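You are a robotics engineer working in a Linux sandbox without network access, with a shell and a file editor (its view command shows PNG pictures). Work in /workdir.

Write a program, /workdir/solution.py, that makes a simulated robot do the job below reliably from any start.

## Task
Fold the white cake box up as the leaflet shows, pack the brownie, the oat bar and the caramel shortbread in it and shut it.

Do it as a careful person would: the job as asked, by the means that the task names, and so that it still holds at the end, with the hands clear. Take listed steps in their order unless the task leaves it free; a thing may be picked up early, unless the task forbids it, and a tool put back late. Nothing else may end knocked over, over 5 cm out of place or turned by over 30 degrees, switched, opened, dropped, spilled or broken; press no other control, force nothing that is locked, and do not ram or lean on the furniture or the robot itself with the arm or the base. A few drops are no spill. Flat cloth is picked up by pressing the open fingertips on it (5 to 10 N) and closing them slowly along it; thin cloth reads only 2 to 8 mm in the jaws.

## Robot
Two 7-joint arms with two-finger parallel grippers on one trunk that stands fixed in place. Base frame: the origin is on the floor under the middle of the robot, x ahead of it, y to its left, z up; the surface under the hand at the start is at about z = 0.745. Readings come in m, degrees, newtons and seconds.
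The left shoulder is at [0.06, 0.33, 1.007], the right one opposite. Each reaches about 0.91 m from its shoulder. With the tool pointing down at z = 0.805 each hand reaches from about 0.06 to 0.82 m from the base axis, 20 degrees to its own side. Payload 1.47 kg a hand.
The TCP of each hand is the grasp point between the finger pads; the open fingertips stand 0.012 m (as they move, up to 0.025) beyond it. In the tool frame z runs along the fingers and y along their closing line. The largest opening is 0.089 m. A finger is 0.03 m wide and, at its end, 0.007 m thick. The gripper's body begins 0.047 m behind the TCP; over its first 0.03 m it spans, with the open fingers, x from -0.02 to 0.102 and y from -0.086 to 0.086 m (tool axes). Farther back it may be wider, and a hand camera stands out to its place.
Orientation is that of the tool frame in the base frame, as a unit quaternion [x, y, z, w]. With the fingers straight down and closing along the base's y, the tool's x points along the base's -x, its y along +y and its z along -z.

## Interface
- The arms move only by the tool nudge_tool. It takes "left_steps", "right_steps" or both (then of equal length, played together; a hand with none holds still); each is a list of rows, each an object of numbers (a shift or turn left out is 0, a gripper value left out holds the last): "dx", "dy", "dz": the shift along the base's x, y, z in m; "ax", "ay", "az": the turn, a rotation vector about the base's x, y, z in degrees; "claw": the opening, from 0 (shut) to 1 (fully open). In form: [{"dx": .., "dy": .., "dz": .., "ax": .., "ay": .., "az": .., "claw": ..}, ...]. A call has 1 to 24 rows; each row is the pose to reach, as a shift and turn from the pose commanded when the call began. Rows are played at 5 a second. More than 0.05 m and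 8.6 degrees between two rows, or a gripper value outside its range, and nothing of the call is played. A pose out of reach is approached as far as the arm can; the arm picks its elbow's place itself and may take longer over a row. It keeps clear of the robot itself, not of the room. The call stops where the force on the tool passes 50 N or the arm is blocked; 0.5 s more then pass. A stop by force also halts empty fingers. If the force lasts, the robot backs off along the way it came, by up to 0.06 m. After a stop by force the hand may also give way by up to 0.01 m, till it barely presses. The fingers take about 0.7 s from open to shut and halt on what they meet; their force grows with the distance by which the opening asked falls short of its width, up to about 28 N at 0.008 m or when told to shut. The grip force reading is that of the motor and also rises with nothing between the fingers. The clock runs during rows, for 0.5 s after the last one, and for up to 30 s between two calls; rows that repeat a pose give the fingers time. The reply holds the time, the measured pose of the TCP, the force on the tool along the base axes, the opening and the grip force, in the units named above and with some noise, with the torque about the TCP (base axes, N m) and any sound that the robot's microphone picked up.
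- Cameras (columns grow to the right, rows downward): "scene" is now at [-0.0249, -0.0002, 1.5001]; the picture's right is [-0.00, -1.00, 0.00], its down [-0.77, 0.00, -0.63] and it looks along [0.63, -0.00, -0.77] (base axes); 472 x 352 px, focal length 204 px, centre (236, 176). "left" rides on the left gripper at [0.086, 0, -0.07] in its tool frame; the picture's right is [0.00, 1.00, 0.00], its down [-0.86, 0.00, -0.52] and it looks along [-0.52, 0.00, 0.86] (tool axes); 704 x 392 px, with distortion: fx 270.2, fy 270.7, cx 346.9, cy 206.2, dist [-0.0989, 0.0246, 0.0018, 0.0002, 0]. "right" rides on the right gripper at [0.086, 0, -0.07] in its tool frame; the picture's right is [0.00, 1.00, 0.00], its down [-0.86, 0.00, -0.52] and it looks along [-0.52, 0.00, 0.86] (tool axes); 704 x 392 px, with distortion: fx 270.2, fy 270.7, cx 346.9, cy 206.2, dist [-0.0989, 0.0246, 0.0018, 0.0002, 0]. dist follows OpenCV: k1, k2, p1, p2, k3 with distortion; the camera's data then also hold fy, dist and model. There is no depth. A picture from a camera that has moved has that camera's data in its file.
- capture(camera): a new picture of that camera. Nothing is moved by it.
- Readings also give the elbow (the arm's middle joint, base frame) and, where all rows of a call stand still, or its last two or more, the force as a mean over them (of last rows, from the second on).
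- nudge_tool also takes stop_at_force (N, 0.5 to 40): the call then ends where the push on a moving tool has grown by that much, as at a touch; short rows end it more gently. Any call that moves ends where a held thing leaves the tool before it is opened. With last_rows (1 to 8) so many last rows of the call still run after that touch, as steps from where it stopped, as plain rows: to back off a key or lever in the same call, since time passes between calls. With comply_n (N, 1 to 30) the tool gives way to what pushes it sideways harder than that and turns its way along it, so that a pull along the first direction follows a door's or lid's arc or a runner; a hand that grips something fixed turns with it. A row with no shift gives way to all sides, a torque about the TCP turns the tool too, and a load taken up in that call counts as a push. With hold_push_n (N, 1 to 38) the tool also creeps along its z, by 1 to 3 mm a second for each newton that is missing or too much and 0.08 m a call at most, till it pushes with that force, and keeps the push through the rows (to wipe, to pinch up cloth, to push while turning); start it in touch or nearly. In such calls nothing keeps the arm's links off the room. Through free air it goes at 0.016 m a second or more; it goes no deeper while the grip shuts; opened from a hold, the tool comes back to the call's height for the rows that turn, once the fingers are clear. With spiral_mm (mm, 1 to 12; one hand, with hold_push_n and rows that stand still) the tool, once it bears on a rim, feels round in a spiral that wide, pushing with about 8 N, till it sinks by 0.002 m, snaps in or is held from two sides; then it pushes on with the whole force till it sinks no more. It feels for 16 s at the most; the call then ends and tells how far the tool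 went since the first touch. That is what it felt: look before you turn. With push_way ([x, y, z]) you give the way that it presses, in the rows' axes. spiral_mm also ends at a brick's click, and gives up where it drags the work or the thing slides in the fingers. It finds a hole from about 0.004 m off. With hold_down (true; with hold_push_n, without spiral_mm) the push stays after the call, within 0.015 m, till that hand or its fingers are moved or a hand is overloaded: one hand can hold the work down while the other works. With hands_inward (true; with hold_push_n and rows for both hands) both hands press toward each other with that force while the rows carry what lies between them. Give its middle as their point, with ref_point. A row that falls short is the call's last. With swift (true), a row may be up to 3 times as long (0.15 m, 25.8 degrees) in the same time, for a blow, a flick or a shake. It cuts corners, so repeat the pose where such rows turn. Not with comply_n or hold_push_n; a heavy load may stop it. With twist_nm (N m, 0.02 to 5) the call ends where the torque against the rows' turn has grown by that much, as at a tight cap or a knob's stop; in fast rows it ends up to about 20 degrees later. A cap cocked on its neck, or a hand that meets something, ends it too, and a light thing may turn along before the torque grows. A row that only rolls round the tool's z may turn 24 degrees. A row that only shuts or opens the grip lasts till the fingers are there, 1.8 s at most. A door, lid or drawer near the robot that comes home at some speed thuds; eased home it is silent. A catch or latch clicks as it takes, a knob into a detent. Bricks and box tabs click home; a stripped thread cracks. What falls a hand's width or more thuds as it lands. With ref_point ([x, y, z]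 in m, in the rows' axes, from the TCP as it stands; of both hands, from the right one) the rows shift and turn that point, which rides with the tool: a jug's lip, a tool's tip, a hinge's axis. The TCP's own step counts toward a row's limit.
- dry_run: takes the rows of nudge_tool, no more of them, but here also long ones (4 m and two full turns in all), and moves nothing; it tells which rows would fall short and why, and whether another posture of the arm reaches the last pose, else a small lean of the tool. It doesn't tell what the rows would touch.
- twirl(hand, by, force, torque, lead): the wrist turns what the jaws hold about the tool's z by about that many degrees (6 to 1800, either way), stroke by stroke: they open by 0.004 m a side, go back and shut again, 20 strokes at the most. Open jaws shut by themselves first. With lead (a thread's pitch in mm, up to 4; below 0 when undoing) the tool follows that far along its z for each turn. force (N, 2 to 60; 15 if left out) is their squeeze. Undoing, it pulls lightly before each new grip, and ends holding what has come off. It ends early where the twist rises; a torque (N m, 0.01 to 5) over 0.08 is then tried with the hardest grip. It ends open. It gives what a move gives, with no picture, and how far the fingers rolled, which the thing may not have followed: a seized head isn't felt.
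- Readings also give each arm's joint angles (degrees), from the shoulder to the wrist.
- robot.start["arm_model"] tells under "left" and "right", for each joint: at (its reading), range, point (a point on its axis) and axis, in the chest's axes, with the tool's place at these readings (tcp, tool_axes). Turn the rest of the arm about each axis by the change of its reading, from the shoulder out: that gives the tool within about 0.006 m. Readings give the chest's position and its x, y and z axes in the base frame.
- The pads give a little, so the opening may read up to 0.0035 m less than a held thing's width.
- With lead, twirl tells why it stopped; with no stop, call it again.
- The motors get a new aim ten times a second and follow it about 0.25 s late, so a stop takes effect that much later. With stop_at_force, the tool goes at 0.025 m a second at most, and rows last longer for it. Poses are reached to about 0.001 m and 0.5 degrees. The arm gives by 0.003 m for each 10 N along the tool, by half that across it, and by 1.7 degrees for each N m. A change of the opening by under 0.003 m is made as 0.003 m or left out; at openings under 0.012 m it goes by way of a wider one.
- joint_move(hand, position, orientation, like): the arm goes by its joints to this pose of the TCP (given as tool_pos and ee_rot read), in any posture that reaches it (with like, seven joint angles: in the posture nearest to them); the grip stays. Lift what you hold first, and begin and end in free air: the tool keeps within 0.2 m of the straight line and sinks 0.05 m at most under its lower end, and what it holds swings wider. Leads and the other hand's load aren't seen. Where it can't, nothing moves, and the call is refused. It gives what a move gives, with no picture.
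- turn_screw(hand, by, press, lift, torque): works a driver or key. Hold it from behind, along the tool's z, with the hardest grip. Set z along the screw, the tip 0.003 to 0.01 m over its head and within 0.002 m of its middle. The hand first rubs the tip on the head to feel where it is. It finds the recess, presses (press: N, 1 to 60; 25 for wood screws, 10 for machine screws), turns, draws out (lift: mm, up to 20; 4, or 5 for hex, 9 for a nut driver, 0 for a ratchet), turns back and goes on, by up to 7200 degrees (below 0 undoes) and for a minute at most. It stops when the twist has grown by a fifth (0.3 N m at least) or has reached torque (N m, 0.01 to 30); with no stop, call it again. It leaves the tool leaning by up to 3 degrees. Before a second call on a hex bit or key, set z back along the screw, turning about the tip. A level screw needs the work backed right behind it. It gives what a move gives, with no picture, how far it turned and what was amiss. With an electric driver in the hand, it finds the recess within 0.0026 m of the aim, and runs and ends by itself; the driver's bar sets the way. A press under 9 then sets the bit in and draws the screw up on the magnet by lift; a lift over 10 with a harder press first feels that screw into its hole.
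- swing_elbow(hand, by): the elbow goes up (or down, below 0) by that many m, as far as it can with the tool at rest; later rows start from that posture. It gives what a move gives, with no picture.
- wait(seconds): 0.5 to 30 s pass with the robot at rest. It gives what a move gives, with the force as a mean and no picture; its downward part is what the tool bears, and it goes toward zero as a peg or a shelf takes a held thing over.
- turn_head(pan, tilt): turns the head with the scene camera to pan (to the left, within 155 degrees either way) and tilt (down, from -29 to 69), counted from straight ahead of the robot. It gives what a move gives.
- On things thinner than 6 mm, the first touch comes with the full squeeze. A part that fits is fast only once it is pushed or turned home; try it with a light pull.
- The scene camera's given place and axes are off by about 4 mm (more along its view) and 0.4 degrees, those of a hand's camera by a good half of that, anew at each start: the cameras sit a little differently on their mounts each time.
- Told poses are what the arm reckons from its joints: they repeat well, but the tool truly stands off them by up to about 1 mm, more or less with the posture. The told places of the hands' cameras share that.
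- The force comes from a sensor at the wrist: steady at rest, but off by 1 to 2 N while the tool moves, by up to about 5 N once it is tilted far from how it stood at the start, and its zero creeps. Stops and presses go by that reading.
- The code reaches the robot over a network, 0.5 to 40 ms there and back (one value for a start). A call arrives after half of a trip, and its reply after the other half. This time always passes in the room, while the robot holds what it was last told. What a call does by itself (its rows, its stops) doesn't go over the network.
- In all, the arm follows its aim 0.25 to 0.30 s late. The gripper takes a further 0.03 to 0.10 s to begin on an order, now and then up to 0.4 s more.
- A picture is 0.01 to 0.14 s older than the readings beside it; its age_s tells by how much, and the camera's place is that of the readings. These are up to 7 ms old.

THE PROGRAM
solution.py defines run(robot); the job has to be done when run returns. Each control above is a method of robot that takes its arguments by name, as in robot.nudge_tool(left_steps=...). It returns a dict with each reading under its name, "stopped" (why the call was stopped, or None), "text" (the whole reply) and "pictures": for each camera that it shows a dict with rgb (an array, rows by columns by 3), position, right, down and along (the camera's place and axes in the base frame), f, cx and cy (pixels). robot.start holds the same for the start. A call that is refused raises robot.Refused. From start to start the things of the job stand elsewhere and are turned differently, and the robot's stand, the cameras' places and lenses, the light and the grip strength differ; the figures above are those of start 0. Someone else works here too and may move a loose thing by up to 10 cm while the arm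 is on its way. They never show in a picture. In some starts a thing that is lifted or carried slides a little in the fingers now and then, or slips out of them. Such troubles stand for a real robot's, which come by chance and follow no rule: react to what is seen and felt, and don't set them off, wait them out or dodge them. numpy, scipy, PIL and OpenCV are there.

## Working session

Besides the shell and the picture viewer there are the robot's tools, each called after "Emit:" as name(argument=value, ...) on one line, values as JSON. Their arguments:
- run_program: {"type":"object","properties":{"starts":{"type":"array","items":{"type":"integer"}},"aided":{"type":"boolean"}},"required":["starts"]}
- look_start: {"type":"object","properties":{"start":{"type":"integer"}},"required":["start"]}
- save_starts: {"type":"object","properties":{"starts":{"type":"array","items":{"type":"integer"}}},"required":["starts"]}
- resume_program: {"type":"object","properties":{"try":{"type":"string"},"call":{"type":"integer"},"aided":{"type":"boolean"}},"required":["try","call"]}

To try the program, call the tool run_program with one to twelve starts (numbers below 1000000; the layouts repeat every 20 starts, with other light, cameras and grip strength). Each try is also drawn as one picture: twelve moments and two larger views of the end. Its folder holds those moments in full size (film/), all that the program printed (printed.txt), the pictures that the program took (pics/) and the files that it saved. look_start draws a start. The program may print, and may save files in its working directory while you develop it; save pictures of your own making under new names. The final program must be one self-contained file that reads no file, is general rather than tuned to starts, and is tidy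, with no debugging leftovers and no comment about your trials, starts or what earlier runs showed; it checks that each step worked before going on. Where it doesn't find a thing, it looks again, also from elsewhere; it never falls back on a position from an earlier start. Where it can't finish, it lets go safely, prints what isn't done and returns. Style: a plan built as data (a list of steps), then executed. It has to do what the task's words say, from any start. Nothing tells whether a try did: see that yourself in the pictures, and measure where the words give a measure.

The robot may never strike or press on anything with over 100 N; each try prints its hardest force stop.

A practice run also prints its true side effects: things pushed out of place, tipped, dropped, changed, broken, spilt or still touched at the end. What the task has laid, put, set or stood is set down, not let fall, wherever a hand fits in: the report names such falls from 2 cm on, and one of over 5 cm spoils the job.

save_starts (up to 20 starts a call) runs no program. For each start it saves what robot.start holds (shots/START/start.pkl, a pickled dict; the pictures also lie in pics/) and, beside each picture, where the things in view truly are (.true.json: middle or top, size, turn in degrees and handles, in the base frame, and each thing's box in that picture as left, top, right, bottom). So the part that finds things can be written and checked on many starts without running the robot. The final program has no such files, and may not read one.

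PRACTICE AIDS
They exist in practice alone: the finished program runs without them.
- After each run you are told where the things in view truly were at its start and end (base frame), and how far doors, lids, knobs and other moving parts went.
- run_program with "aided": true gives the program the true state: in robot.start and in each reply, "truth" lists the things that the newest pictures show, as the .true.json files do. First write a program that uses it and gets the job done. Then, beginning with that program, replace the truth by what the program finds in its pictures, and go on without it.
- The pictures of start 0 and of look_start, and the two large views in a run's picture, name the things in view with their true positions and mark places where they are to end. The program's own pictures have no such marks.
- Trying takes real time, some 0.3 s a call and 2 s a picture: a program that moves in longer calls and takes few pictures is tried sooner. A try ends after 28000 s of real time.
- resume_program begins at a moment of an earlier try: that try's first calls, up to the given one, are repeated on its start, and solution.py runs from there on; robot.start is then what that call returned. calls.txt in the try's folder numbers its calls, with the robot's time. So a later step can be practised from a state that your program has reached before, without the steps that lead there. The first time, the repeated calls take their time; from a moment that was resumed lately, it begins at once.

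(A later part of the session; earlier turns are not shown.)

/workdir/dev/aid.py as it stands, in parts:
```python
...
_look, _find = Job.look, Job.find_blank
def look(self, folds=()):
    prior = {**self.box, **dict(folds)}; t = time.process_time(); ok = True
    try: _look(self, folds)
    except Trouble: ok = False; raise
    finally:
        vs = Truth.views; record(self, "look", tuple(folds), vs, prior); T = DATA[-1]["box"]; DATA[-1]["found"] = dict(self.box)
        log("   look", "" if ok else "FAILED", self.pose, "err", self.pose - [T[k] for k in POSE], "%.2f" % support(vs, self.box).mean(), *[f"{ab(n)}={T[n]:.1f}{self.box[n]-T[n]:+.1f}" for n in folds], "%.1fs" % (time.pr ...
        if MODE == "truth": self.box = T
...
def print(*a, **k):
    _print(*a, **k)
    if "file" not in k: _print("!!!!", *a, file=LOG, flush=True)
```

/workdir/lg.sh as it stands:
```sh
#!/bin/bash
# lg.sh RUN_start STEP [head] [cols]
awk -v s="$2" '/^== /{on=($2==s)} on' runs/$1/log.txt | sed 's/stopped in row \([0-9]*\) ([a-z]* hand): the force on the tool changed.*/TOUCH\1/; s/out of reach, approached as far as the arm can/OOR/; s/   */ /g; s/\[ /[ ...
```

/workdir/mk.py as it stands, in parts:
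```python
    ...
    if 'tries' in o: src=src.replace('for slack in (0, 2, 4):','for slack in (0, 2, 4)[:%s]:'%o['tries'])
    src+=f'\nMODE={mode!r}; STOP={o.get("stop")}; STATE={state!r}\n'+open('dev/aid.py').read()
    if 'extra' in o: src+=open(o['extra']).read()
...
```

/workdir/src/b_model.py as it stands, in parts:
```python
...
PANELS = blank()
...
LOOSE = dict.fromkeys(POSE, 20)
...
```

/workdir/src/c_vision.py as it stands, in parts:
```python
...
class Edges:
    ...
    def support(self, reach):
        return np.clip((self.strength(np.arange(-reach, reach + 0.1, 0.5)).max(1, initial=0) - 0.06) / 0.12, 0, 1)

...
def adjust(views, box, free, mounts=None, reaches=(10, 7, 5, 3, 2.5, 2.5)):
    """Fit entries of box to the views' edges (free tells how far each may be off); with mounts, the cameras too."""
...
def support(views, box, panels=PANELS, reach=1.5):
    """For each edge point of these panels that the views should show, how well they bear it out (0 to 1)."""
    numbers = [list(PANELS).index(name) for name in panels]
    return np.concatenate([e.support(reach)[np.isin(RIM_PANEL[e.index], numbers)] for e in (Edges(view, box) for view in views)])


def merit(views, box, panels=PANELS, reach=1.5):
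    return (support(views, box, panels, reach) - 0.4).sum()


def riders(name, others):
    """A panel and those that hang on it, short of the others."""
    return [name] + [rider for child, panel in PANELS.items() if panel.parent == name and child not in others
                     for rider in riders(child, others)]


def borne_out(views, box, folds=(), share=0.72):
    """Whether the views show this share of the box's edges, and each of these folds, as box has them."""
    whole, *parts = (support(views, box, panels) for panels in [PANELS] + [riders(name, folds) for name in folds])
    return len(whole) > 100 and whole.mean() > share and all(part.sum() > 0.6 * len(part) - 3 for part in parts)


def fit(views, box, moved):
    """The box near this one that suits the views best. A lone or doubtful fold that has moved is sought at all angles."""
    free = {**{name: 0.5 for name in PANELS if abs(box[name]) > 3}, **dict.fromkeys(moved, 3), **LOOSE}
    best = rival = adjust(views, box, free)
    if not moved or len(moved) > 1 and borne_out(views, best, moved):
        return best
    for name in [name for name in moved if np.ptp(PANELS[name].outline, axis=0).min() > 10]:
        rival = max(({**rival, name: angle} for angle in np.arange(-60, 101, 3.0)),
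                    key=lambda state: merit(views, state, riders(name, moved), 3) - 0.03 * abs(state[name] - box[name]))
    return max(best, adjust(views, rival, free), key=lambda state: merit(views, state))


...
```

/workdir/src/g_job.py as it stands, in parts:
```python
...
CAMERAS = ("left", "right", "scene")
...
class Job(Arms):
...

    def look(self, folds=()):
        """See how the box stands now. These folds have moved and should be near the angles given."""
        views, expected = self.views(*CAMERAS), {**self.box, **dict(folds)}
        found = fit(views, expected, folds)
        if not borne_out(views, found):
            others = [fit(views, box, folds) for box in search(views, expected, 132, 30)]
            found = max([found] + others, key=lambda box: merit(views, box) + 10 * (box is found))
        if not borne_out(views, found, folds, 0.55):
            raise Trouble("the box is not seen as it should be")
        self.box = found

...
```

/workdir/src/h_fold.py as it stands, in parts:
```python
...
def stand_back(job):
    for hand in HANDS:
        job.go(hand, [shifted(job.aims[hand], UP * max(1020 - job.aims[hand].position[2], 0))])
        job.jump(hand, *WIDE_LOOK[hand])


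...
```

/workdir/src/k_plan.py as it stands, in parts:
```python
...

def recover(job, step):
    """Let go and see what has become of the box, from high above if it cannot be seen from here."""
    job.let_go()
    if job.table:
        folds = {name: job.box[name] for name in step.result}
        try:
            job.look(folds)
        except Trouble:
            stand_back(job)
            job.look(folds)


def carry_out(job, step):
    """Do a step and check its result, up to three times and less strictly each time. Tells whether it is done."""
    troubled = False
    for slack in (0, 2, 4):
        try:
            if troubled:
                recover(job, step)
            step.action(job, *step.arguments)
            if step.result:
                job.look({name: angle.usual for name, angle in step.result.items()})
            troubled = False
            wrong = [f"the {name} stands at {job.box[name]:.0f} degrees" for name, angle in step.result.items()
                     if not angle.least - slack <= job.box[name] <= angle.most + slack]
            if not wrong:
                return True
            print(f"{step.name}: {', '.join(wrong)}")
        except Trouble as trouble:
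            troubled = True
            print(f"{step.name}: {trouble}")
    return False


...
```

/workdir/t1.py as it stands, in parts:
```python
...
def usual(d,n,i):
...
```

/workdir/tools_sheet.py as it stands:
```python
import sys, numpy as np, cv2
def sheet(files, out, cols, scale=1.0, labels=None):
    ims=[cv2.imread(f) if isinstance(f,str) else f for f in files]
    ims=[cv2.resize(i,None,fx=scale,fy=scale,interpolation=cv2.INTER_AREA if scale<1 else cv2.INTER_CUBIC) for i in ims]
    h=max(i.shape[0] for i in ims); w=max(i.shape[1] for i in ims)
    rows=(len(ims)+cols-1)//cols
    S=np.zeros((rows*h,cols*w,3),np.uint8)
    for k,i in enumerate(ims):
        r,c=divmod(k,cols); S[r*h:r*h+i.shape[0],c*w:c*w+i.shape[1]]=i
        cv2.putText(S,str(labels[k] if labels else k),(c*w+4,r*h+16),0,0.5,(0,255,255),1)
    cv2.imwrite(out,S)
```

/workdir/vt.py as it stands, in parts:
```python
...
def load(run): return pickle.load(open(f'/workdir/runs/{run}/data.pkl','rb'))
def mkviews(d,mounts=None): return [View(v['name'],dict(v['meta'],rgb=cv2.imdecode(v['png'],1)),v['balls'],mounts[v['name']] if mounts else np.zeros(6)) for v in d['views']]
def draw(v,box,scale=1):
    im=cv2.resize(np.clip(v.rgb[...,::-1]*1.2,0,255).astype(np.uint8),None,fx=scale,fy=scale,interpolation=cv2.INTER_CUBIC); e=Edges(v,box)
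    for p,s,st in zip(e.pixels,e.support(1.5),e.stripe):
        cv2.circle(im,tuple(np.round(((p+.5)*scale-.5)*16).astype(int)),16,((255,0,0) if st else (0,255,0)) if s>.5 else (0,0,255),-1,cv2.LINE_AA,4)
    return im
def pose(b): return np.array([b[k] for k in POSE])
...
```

Emit:
run_program(starts=[73,71,78,70,80,94], aided=true)

```text
start 73: the program ran to its end; ended at 758 s after 461 calls; force stops 0; side effects: none; picture: runs/068_start73/film.png
truly, at the start (base frame, m): white cake box middle [0.467, 0.101, 0.746], turned 11.0 degrees; brownie middle [0.746, -0.17, 0.765], turned 98.0 degrees; white cake box inside top [0.466, 0.103, 0.748], turned 11.0 degrees; oat bar middle [0.657, -0.177, 0.764], turned 91.0 degrees; caramel shortbread middle [0.567, -0.183, 0.764], turned 96.0 degrees; white cake box back wall middle [0.445, 0.216, 0.746], turned to -0.0 degrees (shut 90.0, open 0.0); white cake box left side middle [0.356, 0.08, 0.746], turned to 0.0 degrees (shut 90.0, open 0.0); white cake box left back ear middle [0.335, 0.195, 0.746], turned to 0.0 degrees (shut 90.0, open 0.0); white cake box right side middle [0.577, 0.122, 0.746], turned to 0.0 degrees (shut 90.0, open 0.0); white cake box right back ear middle [0.555, 0.237, 0.746], turned to 0.0 degrees (shut 90.0, open 0.0); white cake box front wall middle [0.488, -0.014, 0.746], turned to -0.0 degrees (shut 90.0, open 0.0); white cake box left front ear middle [0.378, -0.035, 0.746], turned to -0.0 degrees (shut 90.0, open 0.0); white cake box wall top middle [0.494, -0.042, 0.746], turned to -0.0 degrees (shut 90.0, open 0.0); white cake box lid middle [0.424, 0.326, 0.746], turned to 0.0 degrees (shut 90.0, open 0.0); white cake box right front ear middle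 [0.598, 0.007, 0.746], turned to -0.0 degrees (shut 90.0, open 0.0); white cake box left lid wing middle [0.323, 0.311, 0.746], turned to 0.0 degrees (shut 90.0, open 0.0)
truly, at the end (base frame, m): white cake box middle [0.496, 0.156, 0.746], turned -4.0 degrees; white cake box wall top middle [0.49, 0.068, 0.798], turned to 79.6 degrees (shut 90.0, open 0.0); white cake box lid flap middle [0.49, 0.075, 0.776], turned to 89.4 degrees (shut 90.0, open 0.0); white cake box back wall middle [0.501, 0.248, 0.772], turned to 89.5 degrees (shut 90.0, open 0.0); white cake box front wall middle [0.49, 0.065, 0.772], turned to 89.5 degrees (shut 90.0, open 0.0); white cake box inner wall middle [0.49, 0.072, 0.774], turned to 99.4 degrees (shut 90.0, open 0.0); white cake box right back ear middle [0.559, 0.241, 0.772], turned to 89.6 degrees (shut 90.0, open 0.0); white cake box right front ear middle [0.547, 0.064, 0.772], turned to 89.6 degrees (shut 90.0, open 0.0); white cake box lid middle [0.496, 0.162, 0.797], turned to 90.7 degrees (shut 90.0, open 0.0); white cake box right lid wing middle [0.577, 0.153, 0.777], turned to 90.3 degrees (shut 90.0, open 0.0); white cake box left lid wing middle [0.414, 0.164, 0.777], turned to 90.4 degrees (shut 90.0, open 0.0); white cake box right side middle [0.582, 0.151, 0.772], turned to 89.2 degrees (shut 90.0, open 0.0); white cake box left side middle [0.409, 0.162, 0.772], turned to 89.2 degrees (shut 90.0, open 0.0); serving slate middle [0.657, -0.177, 0.749], turned 94.0 degrees; cake box leaflet middle [0.846, 0.223, 0.878], turned -98.0 degrees
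truly, parts that move: white cake box back wall turns from 90 (shut) to 0 (open) degrees: -0 at the start, -0.6 to 90.5 on the way, 89.5 at the end; white cake box left side turns from 90 (shut) to 0 (open) degrees: 0 at the start, 0 to 160.9 on the way, 89.2 at the end; white cake box left back ear turns from 90 (shut) to 0 (open) degrees: 0 at the start, -77.4 to 156.5 on the way, 90 at the end; white cake box right side turns from 90 (shut) to 0 (open) degrees: 0 at the start, 0 to 160.7 on the way, 89.2 at the end; white cake box right back ear turns from 90 (shut) to 0 (open) degrees: 0 at the start, -76.8 to 90 on the way, 89.6 at the end; white cake box front wall turns from 90 (shut) to 0 (open) degrees: -0 at the start, -0.1 to 90.6 on the way, 89.5 at the end; white cake box left front ear turns from 90 (shut) to 0 (open) degrees: -0 at the start, -77.4 to 157.2 on the way, 89.6 at the end; white cake box wall top turns from 90 (shut) to 0 (open) degrees: -0 at the start, -0 to 81.8 on the way, 79.6 at the end
END None

start 71: the program ran to its end; ended at 761 s after 479 calls; force stops 0; side effects: none; picture: runs/068_start71/film.png
truly, at the start (base frame, m): white cake box middle [0.521, 0.221, 0.746], turned -7.0 degrees; brownie middle [0.682, -0.188, 0.765], turned 55.0 degrees; white cake box inside top [0.521, 0.222, 0.748], turned -7.0 degrees; oat bar middle [0.611, -0.132, 0.764], turned 48.0 degrees; caramel shortbread middle [0.541, -0.075, 0.764], turned 53.0 degrees; white cake box left front ear middle [0.395, 0.119, 0.746], turned to -0.0 degrees (shut 90.0, open 0.0); white cake box left side middle [0.41, 0.235, 0.746], turned to 0.0 degrees (shut 90.0, open 0.0); white cake box front wall middle [0.506, 0.104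, 0.746], turned to -0.0 degrees (shut 90.0, open 0.0); white cake box wall top middle [0.502, 0.076, 0.746], turned to -0.0 degrees (shut 90.0, open 0.0); white cake box inner wall middle [0.499, 0.048, 0.746], turned to 0.0 degrees (shut 90.0, open 0.0); white cake box left back ear middle [0.425, 0.351, 0.746], turned to 0.0 degrees (shut 90.0, open 0.0); white cake box right front ear middle [0.617, 0.09, 0.746], turned to -0.0 degrees (shut 90.0, open 0.0); white cake box back wall middle [0.536, 0.337, 0.746], turned to -0.0 degrees (shut 90.0, open 0.0); white cake box right side middle [0.632, 0.206, 0.746], turned to 0.0 degrees (shut 90.0, open 0.0); serving slate middle [0.611, -0.132, 0.749], turned 51.0 degrees; white cake box right back ear middle [0.647, 0.322, 0.746], turned to 0.0 degrees (shut 90.0, open 0.0)
truly, at the end (base frame, m): white cake box middle [0.469, 0.175, 0.746], turned 0.0 degrees; white cake box wall top middle [0.469, 0.087, 0.798], turned to 77.8 degrees (shut 90.0, open 0.0); white cake box back wall middle [0.469, 0.267, 0.772], turned to 88.3 degrees (shut 90.0, open 0.0); white cake box front wall middle [0.469, 0.083, 0.772], turned to 89.6 degrees (shut 90.0, open 0.0); white cake box inner wall middle [0.469, 0.09, 0.774], turned to 101.2 degrees (shut 90.0, open 0.0); white cake box lid flap middle [0.469, 0.095, 0.774], turned to 87.4 degrees (shut 90.0, open 0.0); white cake box right front ear middle [0.526, 0.086, 0.772], turned to 89.6 degrees (shut 90.0, open 0.0); white cake box right back ear middle [0.528, 0.263, 0.772], turned to 89.5 degrees (shut 90.0, open 0.0); white cake box lid middle [0.469, 0.182, 0.796], turned to 92.5 degrees (shut 90.0, open 0.0); white cake box right lid wing middle [0.551, 0.178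, 0.776], turned to 90.4 degrees (shut 90.0, open 0.0); white cake box right side middle [0.556, 0.175, 0.772], turned to 89.3 degrees (shut 90.0, open 0.0); white cake box left side middle [0.382, 0.175, 0.772], turned to 89.3 degrees (shut 90.0, open 0.0); serving slate middle [0.611, -0.132, 0.749], turned 51.0 degrees; cake box leaflet middle [0.839, 0.301, 0.878], turned -84.0 degrees
truly, parts that move: white cake box left front ear turns from 90 (shut) to 0 (open) degrees: -0 at the start, -78 to 156 on the way, 89.6 at the end; white cake box left side turns from 90 (shut) to 0 (open) degrees: 0 at the start, -1.2 to 161.1 on the way, 89.3 at the end; white cake box front wall turns from 90 (shut) to 0 (open) degrees: -0 at the start, -0.1 to 90.6 on the way, 89.6 at the end; white cake box wall top turns from 90 (shut) to 0 (open) degrees: -0 at the start, -0 to 79.9 on the way, 77.8 at the end; white cake box inner wall turns from 90 (shut) to 0 (open) degrees: 0 at the start, 0 to 126.3 on the way, 101.2 at the end; white cake box left back ear turns from 90 (shut) to 0 (open) degrees: 0 at the start, -78 to 156.9 on the way, 90 at the end; white cake box right front ear turns from 90 (shut) to 0 (open) degrees: -0 at the start, -76.7 to 90.5 on the way, 89.6 at the end; white cake box back wall turns from 90 (shut) to 0 (open) degrees: -0 at the start, -0.8 to 90.5 on the way, 88.3 at the end
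END None

start 78: the program ran to its end; ended at 742 s after 467 calls; force stops 0; side effects: none; picture: runs/068_start78/film.png
truly, at the start (base frame, m): white cake box middle [0.53, 0.135, 0.746], turned 11.0 degrees; brownie middle [0.585, -0.178, 0.765], turned -158.0 degrees; white cake box inside top [0.529, 0.137, 0.748], turned 11.0 degrees; oat bar middle [0.613, -0.264, 0.764], turned -165.0 degrees; caramel shortbread middle [0.641, -0.349, 0.764], turned -160.0 degrees; white cake box left side middle [0.419, 0.114, 0.746], turned to 0.0 degrees (shut 90.0, open 0.0); white cake box left front ear middle [0.441, -0.001, 0.746], turned to -0.0 degrees (shut 90.0, open 0.0); white cake box left back ear middle [0.398, 0.229, 0.746], turned to 0.0 degrees (shut 90.0, open 0.0); white cake box front wall middle [0.551, 0.02, 0.746], turned to -0.0 degrees (shut 90.0, open 0.0); white cake box wall top middle [0.557, -0.008, 0.746], turned to -0.0 degrees (shut 90.0, open 0.0); white cake box back wall middle [0.508, 0.25, 0.746], turned to -0.0 degrees (shut 90.0, open 0.0); white cake box inner wall middle [0.562, -0.036, 0.746], turned to 0.0 degrees (shut 90.0, open 0.0); serving slate middle [0.613, -0.264, 0.749], turned -162.0 degrees; white cake box left lid wing middle [0.386, 0.345, 0.746], turned to 0.0 degrees (shut 90.0, open 0.0); white cake box right side middle [0.64, 0.156, 0.746], turned to 0.0 degrees (shut 90.0, open 0.0); white cake box right front ear middle [0.661, 0.04, 0.746], turned to -0.0 degrees (shut 90.0, open 0.0)
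truly, at the end (base frame, m): white cake box middle [0.474, 0.152, 0.746], turned 0.0 degrees; white cake box wall top middle [0.475, 0.063, 0.798], turned to 80.5 degrees (shut 90.0, open 0.0); white cake box lid flap middle [0.475, 0.071, 0.776], turned to 89.5 degrees (shut 90.0, open 0.0); white cake box front wall middle [0.475, 0.06, 0.772], turned to 89.5 degrees (shut 90.0, open 0.0); white cake box back wall middle [0.474, 0.244, 0.772], turned to 89.6 degrees (shut 90.0, open 0.0); white cake box inner wall middle [0.475, 0.067, 0.773], turned to 98.6 degrees (shut 90.0, open 0.0); white cake box right front ear middle [0.533, 0.064, 0.772], turned to 89.6 degrees (shut 90.0, open 0.0); white cake box right back ear middle [0.532, 0.241, 0.772], turned to 89.6 degrees (shut 90.0, open 0.0); white cake box lid middle [0.474, 0.157, 0.797], turned to 90.6 degrees (shut 90.0, open 0.0); white cake box left lid wing middle [0.392, 0.153, 0.777], turned to 89.9 degrees (shut 90.0, open 0.0); white cake box right lid wing middle [0.556, 0.154, 0.777], turned to 91.1 degrees (shut 90.0, open 0.0); white cake box left side middle [0.388, 0.151, 0.772], turned to 89.2 degrees (shut 90.0, open 0.0); white cake box right side middle [0.561, 0.153, 0.772], turned to 89.2 degrees (shut 90.0, open 0.0); serving slate middle [0.613, -0.264, 0.749], turned -162.0 degrees; cake box leaflet middle [0.833, 0.1, 0.878], turned -91.0 degrees
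truly, parts that move: white cake box left side turns from 90 (shut) to 0 (open) degrees: 0 at the start, 0 to 161.3 on the way, 89.2 at the end; white cake box left front ear turns from 90 (shut) to 0 (open) degrees: -0 at the start, -78.9 to 156.5 on the way, 89.6 at the end; white cake box left back ear turns from 90 (shut) to 0 (open) degrees: 0 at the start, -78.8 to 157.4 on the way, 90 at the end; white cake box front wall turns from 90 (shut) to 0 (open) degrees: -0 at the start, -0.1 to 90.6 on the way, 89.5 at the end; white cake box wall top turns from 90 (shut) to 0 (open) degrees: -0 at the start, -0 to 82.8 on the way, 80.5 at the end; white cake box back wall turns from 90 (shut) to 0 (open) degrees: -0 at the start, -0.8 to 90.5 on the way, 89.6 at the end; white cake box inner wall turns from 90 (shut) to 0 (open) degrees: 0 at the start, 0 to 125.5 on the way, 98.6 at the end; white cake box left lid wing turns from 90 (shut) to 0 (open) degrees: 0 at the start, 0 to 170.3 on the way, 89.9 at the end
END None

start 70: the program ran to its end; ended at 762 s after 469 calls; force stops 0; side effects: none; picture: runs/068_start70/film.png
truly, at the start (base frame, m): white cake box middle [0.496, -0.081, 0.746], turned 4.0 degrees; brownie middle [0.832, -0.34, 0.765], turned 86.0 degrees; white cake box inside top [0.495, -0.079, 0.748], turned 4.0 degrees; oat bar middle [0.743, -0.327, 0.764], turned 79.0 degrees; caramel shortbread middle [0.653, -0.314, 0.764], turned 84.0 degrees; white cake box back wall middle [0.488, 0.036, 0.746], turned to -0.0 degrees (shut 90.0, open 0.0); white cake box left back ear middle [0.376, 0.028, 0.746], turned to 0.0 degrees (shut 90.0, open 0.0); white cake box lid middle [0.48, 0.148, 0.746],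 turned to 0.0 degrees (shut 90.0, open 0.0); white cake box left lid wing middle [0.378, 0.144, 0.746], turned to 0.0 degrees (shut 90.0, open 0.0); white cake box right back ear middle [0.599, 0.043, 0.746], turned to 0.0 degrees (shut 90.0, open 0.0); white cake box left side middle [0.384, -0.089, 0.746], turned to 0.0 degrees (shut 90.0, open 0.0); white cake box right lid wing middle [0.581, 0.158, 0.746], turned to 0.0 degrees (shut 90.0, open 0.0); white cake box right side middle [0.608, -0.073, 0.746], turned to 0.0 degrees (shut 90.0, open 0.0); white cake box lid flap middle [0.473, 0.255, 0.746], turned to 0.0 degrees (shut 90.0, open 0.0); white cake box front wall middle [0.504, -0.198, 0.746], turned to -0.0 degrees (shut 90.0, open 0.0); white cake box left front ear middle [0.392, -0.206, 0.746], turned to -0.0 degrees (shut 90.0, open 0.0)
truly, at the end (base frame, m): white cake box middle [0.492, 0.152, 0.746], turned 2.0 degrees; white cake box wall top middle [0.495, 0.063, 0.798], turned to 77.6 degrees (shut 90.0, open 0.0); white cake box lid flap middle [0.495, 0.07, 0.777], turned to 90.3 degrees (shut 90.0, open 0.0); white cake box back wall middle [0.488, 0.243, 0.772], turned to 90.0 degrees (shut 90.0, open 0.0); white cake box front wall middle [0.495, 0.06, 0.772], turned to 89.6 degrees (shut 90.0, open 0.0); white cake box inner wall middle [0.495, 0.067, 0.774], turned to 101.4 degrees (shut 90.0, open 0.0); white cake box right front ear middle [0.553, 0.065, 0.772], turned to 89.6 degrees (shut 90.0, open 0.0); white cake box right back ear middle [0.547, 0.242, 0.772], turned to 89.6 degrees (shut 90.0, open 0.0); white cake box lid middle [0.492, 0.157, 0.798], turned to 89.8 degrees (shut 90.0, open 0.0); white cake box left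 lid wing middle [0.41, 0.15, 0.778], turned to 90.5 degrees (shut 90.0, open 0.0); white cake box right lid wing middle [0.574, 0.156, 0.778], turned to 90.5 degrees (shut 90.0, open 0.0); white cake box left side middle [0.405, 0.148, 0.772], turned to 89.2 degrees (shut 90.0, open 0.0); white cake box right side middle [0.579, 0.155, 0.772], turned to 89.2 degrees (shut 90.0, open 0.0); cake box leaflet middle [0.827, 0.136, 0.878], turned -84.0 degrees
truly, parts that move: white cake box back wall turns from 90 (shut) to 0 (open) degrees: -0 at the start, -0.7 to 90.5 on the way, 90 at the end; white cake box left back ear turns from 90 (shut) to 0 (open) degrees: 0 at the start, -78.6 to 155.3 on the way, 90 at the end; white cake box lid turns from 90 (shut) to 0 (open) degrees: 0 at the start, -0.4 to 89.8 on the way, 89.8 at the end; white cake box left lid wing turns from 90 (shut) to 0 (open) degrees: 0 at the start, 0 to 172 on the way, 90.5 at the end; white cake box right back ear turns from 90 (shut) to 0 (open) degrees: 0 at the start, -76.4 to 90 on the way, 89.6 at the end; white cake box left side turns from 90 (shut) to 0 (open) degrees: 0 at the start, 0 to 161.3 on the way, 89.2 at the end; white cake box right lid wing turns from 90 (shut) to 0 (open) degrees: 0 at the start, -0.3 to 172 on the way, 90.5 at the end; white cake box right side turns from 90 (shut) to 0 (open) degrees: 0 at the start, 0 to 160.7 on the way, 89.2 at the end
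END None

start 80: the program ran to its end; ended at 741 s after 466 calls; force stops 0; side effects: none; picture: runs/068_start80/film.png
truly, at the start (base frame, m): white cake box middle [0.584, 0.096, 0.746], turned 20.0 degrees; brownie middle [0.57, -0.277, 0.765], turned -58.0 degrees; white cake box inside top [0.583, 0.098, 0.748], turned 20.0 degrees; oat bar middle [0.65, -0.235, 0.764], turned -65.0 degrees; caramel shortbread middle [0.73, -0.193, 0.764], turned -60.0 degrees; white cake box left back ear middle [0.439, 0.168, 0.746], turned to 0.0 degrees (shut 90.0, open 0.0); white cake box left side middle [0.478, 0.058, 0.746], turned to 0.0 degrees (shut 90.0, open 0.0); white cake box back wall middle [0.544, 0.206, 0.746], turned to -0.0 degrees (shut 90.0, open 0.0); white cake box left lid wing middle [0.409, 0.28, 0.746], turned to 0.0 degrees (shut 90.0, open 0.0); white cake box lid middle [0.506, 0.312, 0.746], turned to 0.0 degrees (shut 90.0, open 0.0); white cake box left front ear middle [0.518, -0.053, 0.746], turned to -0.0 degrees (shut 90.0, open 0.0); white cake box front wall middle [0.624, -0.014, 0.746], turned to -0.0 degrees (shut 90.0, open 0.0); white cake box right back ear middle [0.649, 0.244, 0.746], turned to 0.0 degrees (shut 90.0, open 0.0); white cake box right side middle [0.689, 0.134, 0.746], turned to 0.0 degrees (shut 90.0, open 0.0); white cake box wall top middle [0.633, -0.041, 0.746], turned to -0.0 degrees (shut 90.0, open 0.0); white cake box right lid wing middle [0.601, 0.349, 0.746], turned to 0.0 degrees (shut 90.0, open 0.0)
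truly, at the end (base frame, m): white cake box middle [0.483, 0.145, 0.746], turned 0.0 degrees; white cake box wall top middle [0.483, 0.056, 0.798], turned to 79.9 degrees (shut 90.0, open 0.0); white cake box front wall middle [0.483, 0.053, 0.772], turned to 89.5 degrees (shut 90.0, open 0.0); white cake box lid flap middle [0.483, 0.064, 0.775], turned to 89.1 degrees (shut 90.0, open 0.0); white cake box inner wall middle [0.483, 0.06, 0.774], turned to 99.2 degrees (shut 90.0, open 0.0); white cake box back wall middle [0.483, 0.237, 0.772], turned to 89.5 degrees (shut 90.0, open 0.0); white cake box right front ear middle [0.54, 0.056, 0.772], turned to 89.6 degrees (shut 90.0, open 0.0); white cake box right back ear middle [0.541, 0.233, 0.772], turned to 89.6 degrees (shut 90.0, open 0.0); white cake box lid middle [0.483, 0.15, 0.797], turned to 91.0 degrees (shut 90.0, open 0.0); white cake box left lid wing middle [0.401, 0.147, 0.777], turned to 91.0 degrees (shut 90.0, open 0.0); white cake box right lid wing middle [0.565, 0.147, 0.777], turned to 90.6 degrees (shut 90.0, open 0.0); white cake box right side middle [0.57, 0.145, 0.772], turned to 89.3 degrees (shut 90.0, open 0.0); white cake box left side middle [0.396, 0.145, 0.772], turned to 89.3 degrees (shut 90.0, open 0.0); serving slate middle [0.65, -0.235, 0.749], turned -62.0 degrees; cake box leaflet middle [0.878, 0.213, 0.878], turned -77.0 degrees
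truly, parts that move: white cake box left back ear turns from 90 (shut) to 0 (open) degrees: 0 at the start, -78.5 to 156.8 on the way, 90 at the end; white cake box left side turns from 90 (shut) to 0 (open) degrees: 0 at the start, -1.4 to 161.2 on the way, 89.3 at the end; white cake box back wall turns from 90 (shut) to 0 (open) degrees: -0 at the start, -0.6 to 90.5 on the way, 89.5 at the end; white cake box left lid wing turns from 90 (shut) to 0 (open) degrees: 0 at the start, -0.5 to 172 on the way, 91 at the end; white cake box lid turns from 90 (shut) to 0 (open) degrees: 0 at the start, -0.4 to 91 on the way, 91 at the end; white cake box left front ear turns from 90 (shut) to 0 (open) degrees: -0 at the start, -78.6 to 157 on the way, 89.6 at the end; white cake box front wall turns from 90 (shut) to 0 (open) degrees: -0 at the start, -0.1 to 90.6 on the way, 89.5 at the end; white cake box right back ear turns from 90 (shut) to 0 (open) degrees: 0 at the start, -77.6 to 90 on the way, 89.6 at the end
END None

start 94: the program ran to its end; ended at 795 s after 493 calls; force stops 0; side effects: none; picture: runs/068_start94/film.png
truly, at the start (base frame, m): white cake box middle [0.442, 0.145, 0.746], turned 1.0 degrees; brownie middle [0.635, -0.179, 0.765], turned -31.0 degrees; white cake box inside top [0.442, 0.147, 0.748], turned 1.0 degrees; oat bar middle [0.687, -0.105, 0.764], turned -38.0 degrees; caramel shortbread middle [0.738, -0.031, 0.764], turned -33.0 degrees; white cake box inner wall middle [0.447, -0.03, 0.746], turned to 0.0 degrees (shut 90.0, open 0.0); white cake box back wall middle [0.439, 0.262, 0.746], turned to -0.0 degrees (shut 90.0, open 0.0); white cake box left back ear middle [0.327, 0.259, 0.746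], turned to 0.0 degrees (shut 90.0, open 0.0); white cake box wall top middle [0.446, -0.001, 0.746], turned to -0.0 degrees (shut 90.0, open 0.0); serving slate middle [0.687, -0.105, 0.749], turned -35.0 degrees; white cake box left side middle [0.33, 0.142, 0.746], turned to -0.0 degrees (shut 90.0, open 0.0); white cake box front wall middle [0.445, 0.028, 0.746], turned to -0.0 degrees (shut 90.0, open 0.0); white cake box right front ear middle [0.557, 0.03, 0.746], turned to -0.0 degrees (shut 90.0, open 0.0); white cake box right back ear middle [0.551, 0.264, 0.746], turned to 0.0 degrees (shut 90.0, open 0.0); white cake box lid middle [0.437, 0.374, 0.746], turned to 0.0 degrees (shut 90.0, open 0.0); white cake box right side middle [0.555, 0.148, 0.746], turned to 0.0 degrees (shut 90.0, open 0.0)
truly, at the end (base frame, m): white cake box middle [0.48, 0.149, 0.746], turned 1.0 degrees; white cake box wall top middle [0.481, 0.06, 0.798], turned to 78.5 degrees (shut 90.0, open 0.0); white cake box lid flap middle [0.481, 0.067, 0.776], turned to 90.1 degrees (shut 90.0, open 0.0); white cake box front wall middle [0.481, 0.057, 0.772], turned to 89.6 degrees (shut 90.0, open 0.0); white cake box inner wall middle [0.481, 0.064, 0.774], turned to 100.5 degrees (shut 90.0, open 0.0); white cake box back wall middle [0.479, 0.24, 0.772], turned to 90.0 degrees (shut 90.0, open 0.0); white cake box right front ear middle [0.538, 0.061, 0.772], turned to 89.6 degrees (shut 90.0, open 0.0); white cake box right back ear middle [0.537, 0.238, 0.772], turned to 89.6 degrees (shut 90.0, open 0.0); white cake box lid middle [0.48, 0.154, 0.797], turned to 90.1 degrees (shut 90.0, open 0.0); white cake box left lid wing middle [0.398, 0.149, 0.777], turned to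 90.7 degrees (shut 90.0, open 0.0); white cake box right lid wing middle [0.561, 0.151, 0.777], turned to 91.4 degrees (shut 90.0, open 0.0); white cake box left side middle [0.393, 0.148, 0.772], turned to 89.2 degrees (shut 90.0, open 0.0); white cake box right side middle [0.567, 0.149, 0.772], turned to 89.2 degrees (shut 90.0, open 0.0); serving slate middle [0.687, -0.105, 0.749], turned -35.0 degrees; cake box leaflet middle [0.804, 0.382, 0.878], turned -92.0 degrees
truly, parts that move: white cake box inner wall turns from 90 (shut) to 0 (open) degrees: 0 at the start, 0 to 125.5 on the way, 100.5 at the end; white cake box back wall turns from 90 (shut) to 0 (open) degrees: -0 at the start, -0.7 to 90.5 on the way, 90 at the end; white cake box left back ear turns from 90 (shut) to 0 (open) degrees: 0 at the start, -78.9 to 155.3 on the way, 90 at the end; white cake box wall top turns from 90 (shut) to 0 (open) degrees: -0 at the start, -0 to 80.6 on the way, 78.5 at the end; white cake box left side turns from 90 (shut) to 0 (open) degrees: -0 at the start, -0 to 161.4 on the way, 89.2 at the end; white cake box front wall turns from 90 (shut) to 0 (open) degrees: -0 at the start, -0.1 to 90.6 on the way, 89.6 at the end; white cake box right front ear turns from 90 (shut) to 0 (open) degrees: -0 at the start, -76.6 to 90.7 on the way, 89.6 at the end; white cake box right back ear turns from 90 (shut) to 0 (open) degrees: 0 at the start, -76.6 to 90.1 on the way, 89.6 at the end
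raise the front wall: the box is not seen as it should be
END None
```

```bash
cd /workdir; for s in 73 71 78 70 80 94; do ./lg.sh 068_start$s 6 70 | grep "FW=.*WT=.*IW=.*s$" | cut -c1-130; done; cat > t9.py <<'E'
from vt import *
r,step=sys.argv[1],sys.argv[2]; k=int(sys.argv[3])
d=[d for d in load(r) if d['step']==step and d['kind']=='look' and len(d['args'])>=int(sys.argv[4])][k]
V=mkviews(d,d['mounts']); f=fit(V,d['prior'],d['args']); T=d['box']
for nm,b in (('prior',d['prior']),('fit',f),('true',T),('truefit',adjust(V,T,{**dict.fromkeys(d['args'],3),**LOOSE}))):
    print(nm,pose(b),[round(b[n],1) for n in d['args']],'%.2f'%support(V,b).mean(),round(merit(V,b)),[(round(float(p.sum())),len(p)) for p in (support(V,b,riders(n,d['args'])) for n in d['args'])])
ims=[draw(v,f) for v in V]; ims[2]=cv2.resize(ims[2],(526,392)); cv2.imwrite('view/a.png',np.hstack(ims))
E
python3 t9.py 068_start94 "raise the front wall" 0 3
```

```text
 look [493.1 157.8 -2.9] err [0. -2.8 -0.1] 0.87 FW=41.8+0.4 WT=2.6-0.4 IW=28.2+0.1 0.3s
 look [434.1 194.5 0.2] err [-0.1 -0.6 -0.4] 0.85 FW=41.7+0.6 WT=5.3-3.6 IW=25.7+2.1 0.3s
 look [473.7 148.5 0.2] err [-1.4 -0.6 0.2] 0.81 FW=42.1+0.2 WT=5.3-3.0 IW=25.3+3.0 0.3s
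 look [487.9 156.1 0.7] err [-0.5 -1.5 0.3] 0.84 FW=41.9+0.3 WT=3.4-0.9 IW=27.3+1.1 0.4s
 look [480.6 145.4 -0. ] err [-0.6 -1.3 -0. ] 0.84 FW=41.6+0.8 WT=3.0-1.0 IW=28.2-0.2 0.3s
 look FAILED [466. 152.7 0.1] err [0.4 0.3 1. ] 0.61 FW=41.8-41.8 WT=4.7-4.7 IW=25.3+1.3 2.3s
 look [460.8 153.4 -0.6] err [-0.5 -0.9 0.4] 0.93 FW=41.8-16.8 WT=4.7+9.7 IW=25.1+14.5 0.4s
 look [461. 152.5 -0.4] err [-0.4 -0.9 0.6] 0.82 FW=43.5-0.3 WT=4.7-1.7 IW=25.3+3.6 0.4s
prior [466.  152.7   0.1] [43, 3, 29] 0.75 148 [(24, 27), (7, 29), (38, 72)]
fit [465.4 151.5  -0.3] [np.float64(41.9), np.float64(2.4), np.float64(28.4)] 0.80 172 [(25, 26), (9, 29), (59, 67)]
true [465.6 152.4  -1. ] [41.8, 4.7, 25.3] 0.80 173 [(25, 26), (8, 30), (57, 61)]
truefit [465.7 151.4  -0.2] [np.float64(41.9), np.float64(4.9), np.float64(25.4)] 0.80 173 [(25, 26), (8, 29), (58, 64)]
```

View /workdir/view/a.png

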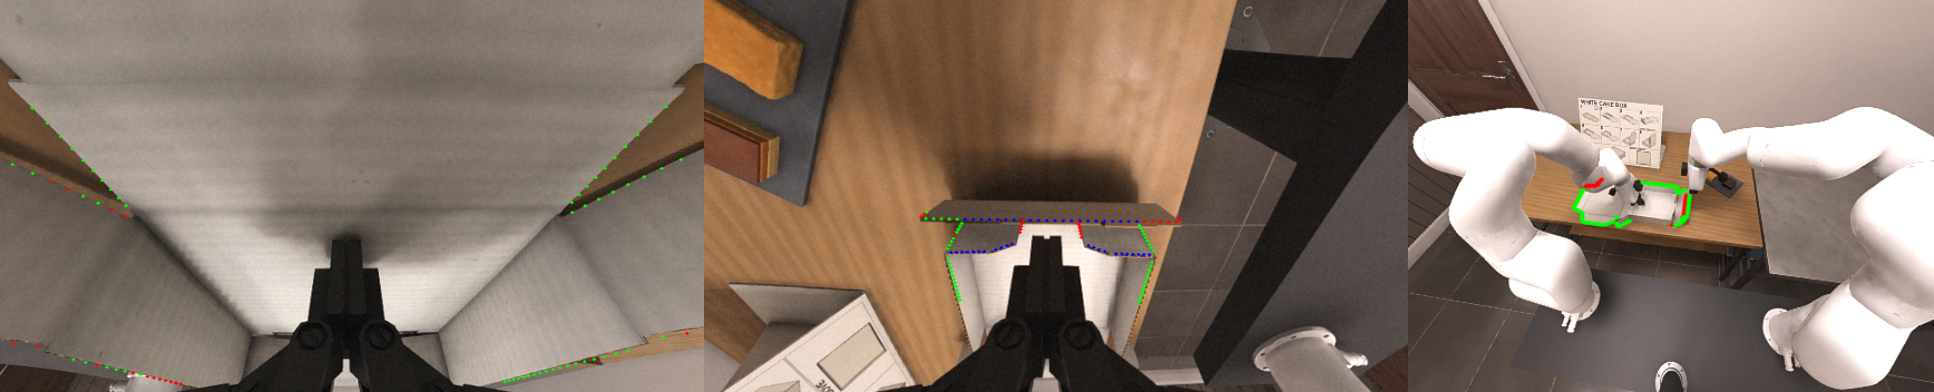

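```bash
cd /workdir; python3 - <<'E'
p='src/c_vision.py'; s=open(p).read()
s=s.replace('''def borne_out(views''','''def broad(folds):
    return [name for name in folds if np.ptp(PANELS[name].outline, axis=0).min() > 10]


def borne_out(views''')
s=s.replace("[riders(name, folds) for name in folds])","[riders(name, folds) for name in broad(folds)])")
s=s.replace("for name in [name for name in moved if np.ptp(PANELS[name].outline, axis=0).min() > 10]:","for name in broad(moved):")
open(p,'w').write(s)
p='src/g_job.py'; s=open(p).read()
a=s.index('    def look(self'); b=s.index('        if not borne_out(views, found):')
s=s[:a]+'''    def look(self, folds=(), or_unmoved=False):
        """See how the box stands now. These folds have moved and should be near the angles given, or else where they were."""
        views, expected = self.views(*CAMERAS), {**self.box, **dict(folds)}
        found = fit(views, expected, folds)
        if or_unmoved:
            found = max(found, fit(views, self.box, folds), key=lambda box: merit(views, box))
'''+s[b:]
open(p,'w').write(s)
p='src/k_plan.py'; s=open(p).read()
s=s.replace('''        folds = {name: job.box[name] for name in step.result}
        try:
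            job.look(folds)
        except Trouble:
            stand_back(job)
            job.look(folds)
''','''        try:
            job.look(usual(step), or_unmoved=True)
        except Trouble:
            stand_back(job)
            job.look(usual(step), or_unmoved=True)
''')
s=s.replace('''def recover(job, step):''','''def usual(step):
    return {name: angle.usual for name, angle in step.result.items()}


def recover(job, step):''')
s=s.replace("job.look({name: angle.usual for name, angle in step.result.items()})","job.look(usual(step))")
open(p,'w').write(s)
p='dev/aid.py'; s=open(p).read()
s=s.replace("def look(self, folds=()):","def look(self, folds=(), or_unmoved=False):").replace("try: _look(self, folds)","try: _look(self, folds, or_unmoved)")
open(p,'w').write(s)
E
for f in $(grep -l "has slipped" runs/06[4-8]*/log.txt); do echo $f; grep -B3 "has slipped" $f | grep -v "^--\|!!!!" | sed 's/F\[[^]]*\]//; s/j7=.*|[^t]*t[0-9]*//; s/   */ /g' | cut -c1-62; done
```

```text
runs/064_start40/log.txt
 401 674s R [ 164.9 -391.3 16.1] w49.3/0 
 402 676s R [ 164.9 -391.3 15.6] w44.1/3 
 403 678s R [ 164.6 -391.2 48.1] w42.0/0 stopped in row 5 (rig
runs/065_start66/log.txt
 384 646s R [ 276.1 -371.6 14.5] w44.1/3 
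 385 648s R [ 275.7 -371.8 47.3] w44.1/3 
 386 650s R [ 164.9 -282.6 48.1] w42.3/0 stopped in row 8 (rig
 443 716s R [ 185.3 -400.2 15.4] w41.6/4 
 444 717s R [ 185.1 -400.4 48.2] w41.6/4 
 445 719s R [ 126.2 -310. 48.1] w39.5/0 stopped in row 10 (rig
runs/066_start76/log.txt
 365 624s R [ 275.7 -412.6 15.3] w43.7/4 
 366 626s R [ 275.4 -412.5 48.1] w43.7/4 
 367 630s R [ 40.5 -186.8 48.5] w42.2/0 stopped in row 17 (rig
runs/066_start77/log.txt
 414 662s R [ 101.9 -365.2 15.1] w41.6/4 
 415 664s R [ 102.1 -365.2 48.2] w41.6/3 
 416 666s R [ 71.2 -279.9 47.2] w40.0/0 stopped in row 10 (rig
runs/067_start70/log.txt
 392 638s R [ 247. -484.8 15.5] w43.7/4 
 393 640s R [ 246.7 -484.8 47.9] w43.7/4 
 394 641s R [ 187.2 -400.5 47.9] w42.0/0 stopped in row 6 (rig
```

```bash
cd /workdir; ./lg.sh 068_start78 18 16 150 | sed 's/F\[[^]]*\]//'; ./lg.sh 068_start70 17 24 150 | tail -14; grep -h "left the tool" runs/06[5-8]*/log.txt | grep " R " | grep -v "w0.0" | cut -c1-75 | head -20
```

```text
== 18 pack the caramel shortbread (after call 410)
 411 664s R [18.5 -29.8 133.1]  w60.8/0 j7=45 |[1 0 1] t0
 412 668s R [130.8 -355.2 228.1]  w88.8/0 j7=24 |[1 0 1] t0
 cake caramel shortbread [641. -348. 753. 20.] true [641. -349. 753. -160. 0.] True
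 look [474.2 155.7 0.1] err [-0.8 0. 0.1] 0.89 0.3s
 417 670s R [166. -503.3 86.6]  w57.7/0 j7=-30 |[1 0 1] t0
 cake caramel shortbread [641. -350. 753. 20.] true [641. -349. 753. -160. 0.] True
 419 671s R [165.9 -505.3 47. ]  w57.7/0 j7=-31 |[1 0 1] t0
 cake caramel shortbread [641. -350. 753. 20.] true [641. -349. 753. -160. 0.] True
 421 674s R [165.9 -506.3 16.8]  w57.7/0 j7=-32 |[1 0 1] t0
 422 675s R [165.9 -506.3 14.9]  w45.6/0 j7=-32 |[1 0 1] t0
 423 677s R [165.9 -506.3 14.5]  w41.7/5 j7=-32 |[1 0 1] t0
 424 679s R [166. -506. 47.5]  w41.7/5 j7=-30 |[1 0 1] t0
 425 680s R [166. -506. 48.]  w41.7/5 j7=-30 |[1 0 1] t0
 426 684s R [30. -160.1 74.4]  w41.7/5 j7=-53 |[1 0 1] t0
 look [474.3 156. 0.1] err [-0.9 0.2 0.1] 0.92 0.3s
 395 664s R [234.5 -489.8 16.5] F[-0. -0.2 0.5] w49.2/0 j7=-85 |[1 2 1] t0
 396 666s R [234.5 -489.8 15.8] F[0.1 -0.1 0.8] w43.7/3 j7=-85 |[1 2 1] t0
 397 668s R [234.4 -490.3 48.5] F[0.1 -0.2 -0.4] w43.7/4 j7=-84 |[1 2 1] t0
 398 669s R [245.4 -440.8 48.2] F[-0.1 -0.2 -0.1] w43.7/4 j7=-80 |[1 2 1] t0
 399 674s R [18.9 -160.8 75.6] F[-0.1 -0.2 -0.6] w43.7/3 j7=21 |[1 2 1] t0
 look [490.3 155.3 2.3] err [-0.4 -1.3 0.2] 0.94 0.3s
 403 676s R [19.7 -30.5 75.1] F[-0. -0.4 -0.2] w43.7/4 j7=32 |[1 2 1] t0
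 404 678s R [19.7 -29.9 42.9] F[0.1 -0.1 -0.1] w43.7/3 j7=31 |[1 2 1] t0
 405 680s R [19.3 -29.5 10.9] F[0.3 -0. 0.6] w43.7/3 j7=31 |[1 2 1] t0
 406 682s R [19.1 -29.5 12. ] F[-0.1 0. 0.5] w51.6/0 j7=31 |[1 2 1] t0
 407 683s R [19.3 -29.5 42.1] F[-0. -0.5 0.6] w51.6/0 j7=32 |[1 2 1] t0
 408 684s R [19.3 -29.9 103.3] F[-0.2 0.1 0.1] w60.7/0 j7=32 |[1 2 1] t0
 cake oat bar [511.5 126. 748. 3. ] true [509. 126. 748. 3. 0.] True
 look [490.5 155.6 2.3] err [-0.2 -1. 0.1] 0.92 0.3s
 386 650s R [ 164.9 -282.6   48.1] F[-0.5  0.1 -0.2] w42.3/0 j7=61  |[0 1 1
 445 719s R [ 126.2 -310.    48.1] F[-0.6  0.1 -0.2] w39.5/0 j7=29  |[0 1 1
 208 343s R [ 37.3 -76.7  32.9] F[-0.3 -0.6  1.8] w30.0/2 j7=50 WT=14 IW=12
 367 630s R [  40.5 -186.8   48.5] F[-0.   0.1 -0.6] w42.2/0 j7=38  |[1 1 1
 416 666s R [  71.2 -279.9   47.2] F[-0.5 -0.5  0.3] w40.0/0 j7=18  |[1 1 1
 174 284s R [ 36.  -78.2  32.7] F[-0.2 -0.2 -0.1] w29.7/2 j7=49 WT=13 IW=12
 354 589s R [ -10.3 -430.2   14.1] F[ 0.4  0.1 -0.3] w49.7/2 j7=3  |[-2 -1 
 428 742s R [  38.1 -374.1   14.2] F[0.4 0.3 0.7] w49.5/3 j7=10  |[-3  4  1
 431 746s R [  37.7 -374.    14.2] F[-0.2  0.3  1. ] w49.5/5 j7=10  |[-3  4
 394 641s R [ 187.2 -400.5   47.9] F[-0.4  0.6  0.3] w42.0/0 j7=-60  |[1 2 
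 184 309s R [ 35.4 -76.8  32.9] F[-0.5 -0.7  0.7] w30.4/2 j7=44 WT=14 IW=12
 179 301s R [ 35.  -76.1  31.4] F[ 0.4 -0.7  1.1] w30.4/2 j7=42 WT=10 IW=12
 356 626s R [ 270.  -312.5   14.6] F[-0.3 -0.9  1.1] w49.9/2 j7=3  |[-1  2 
 185 305s R [ 36.7 -76.9  33. ] F[-0.3 -0.4  0.5] w30.8/1 j7=42 FW=89 WT=13
 184 310s R [ 35.8 -77.1  34. ] F[-0.6 -0.3  3.1] w29.6/1 j7=41 WT=10 IW=12
 393 673s R [  63.7 -256.8   47.5] F[ 0.6 -0.2  0.1] w48.9/2 j7=40  |[0 1 1
```

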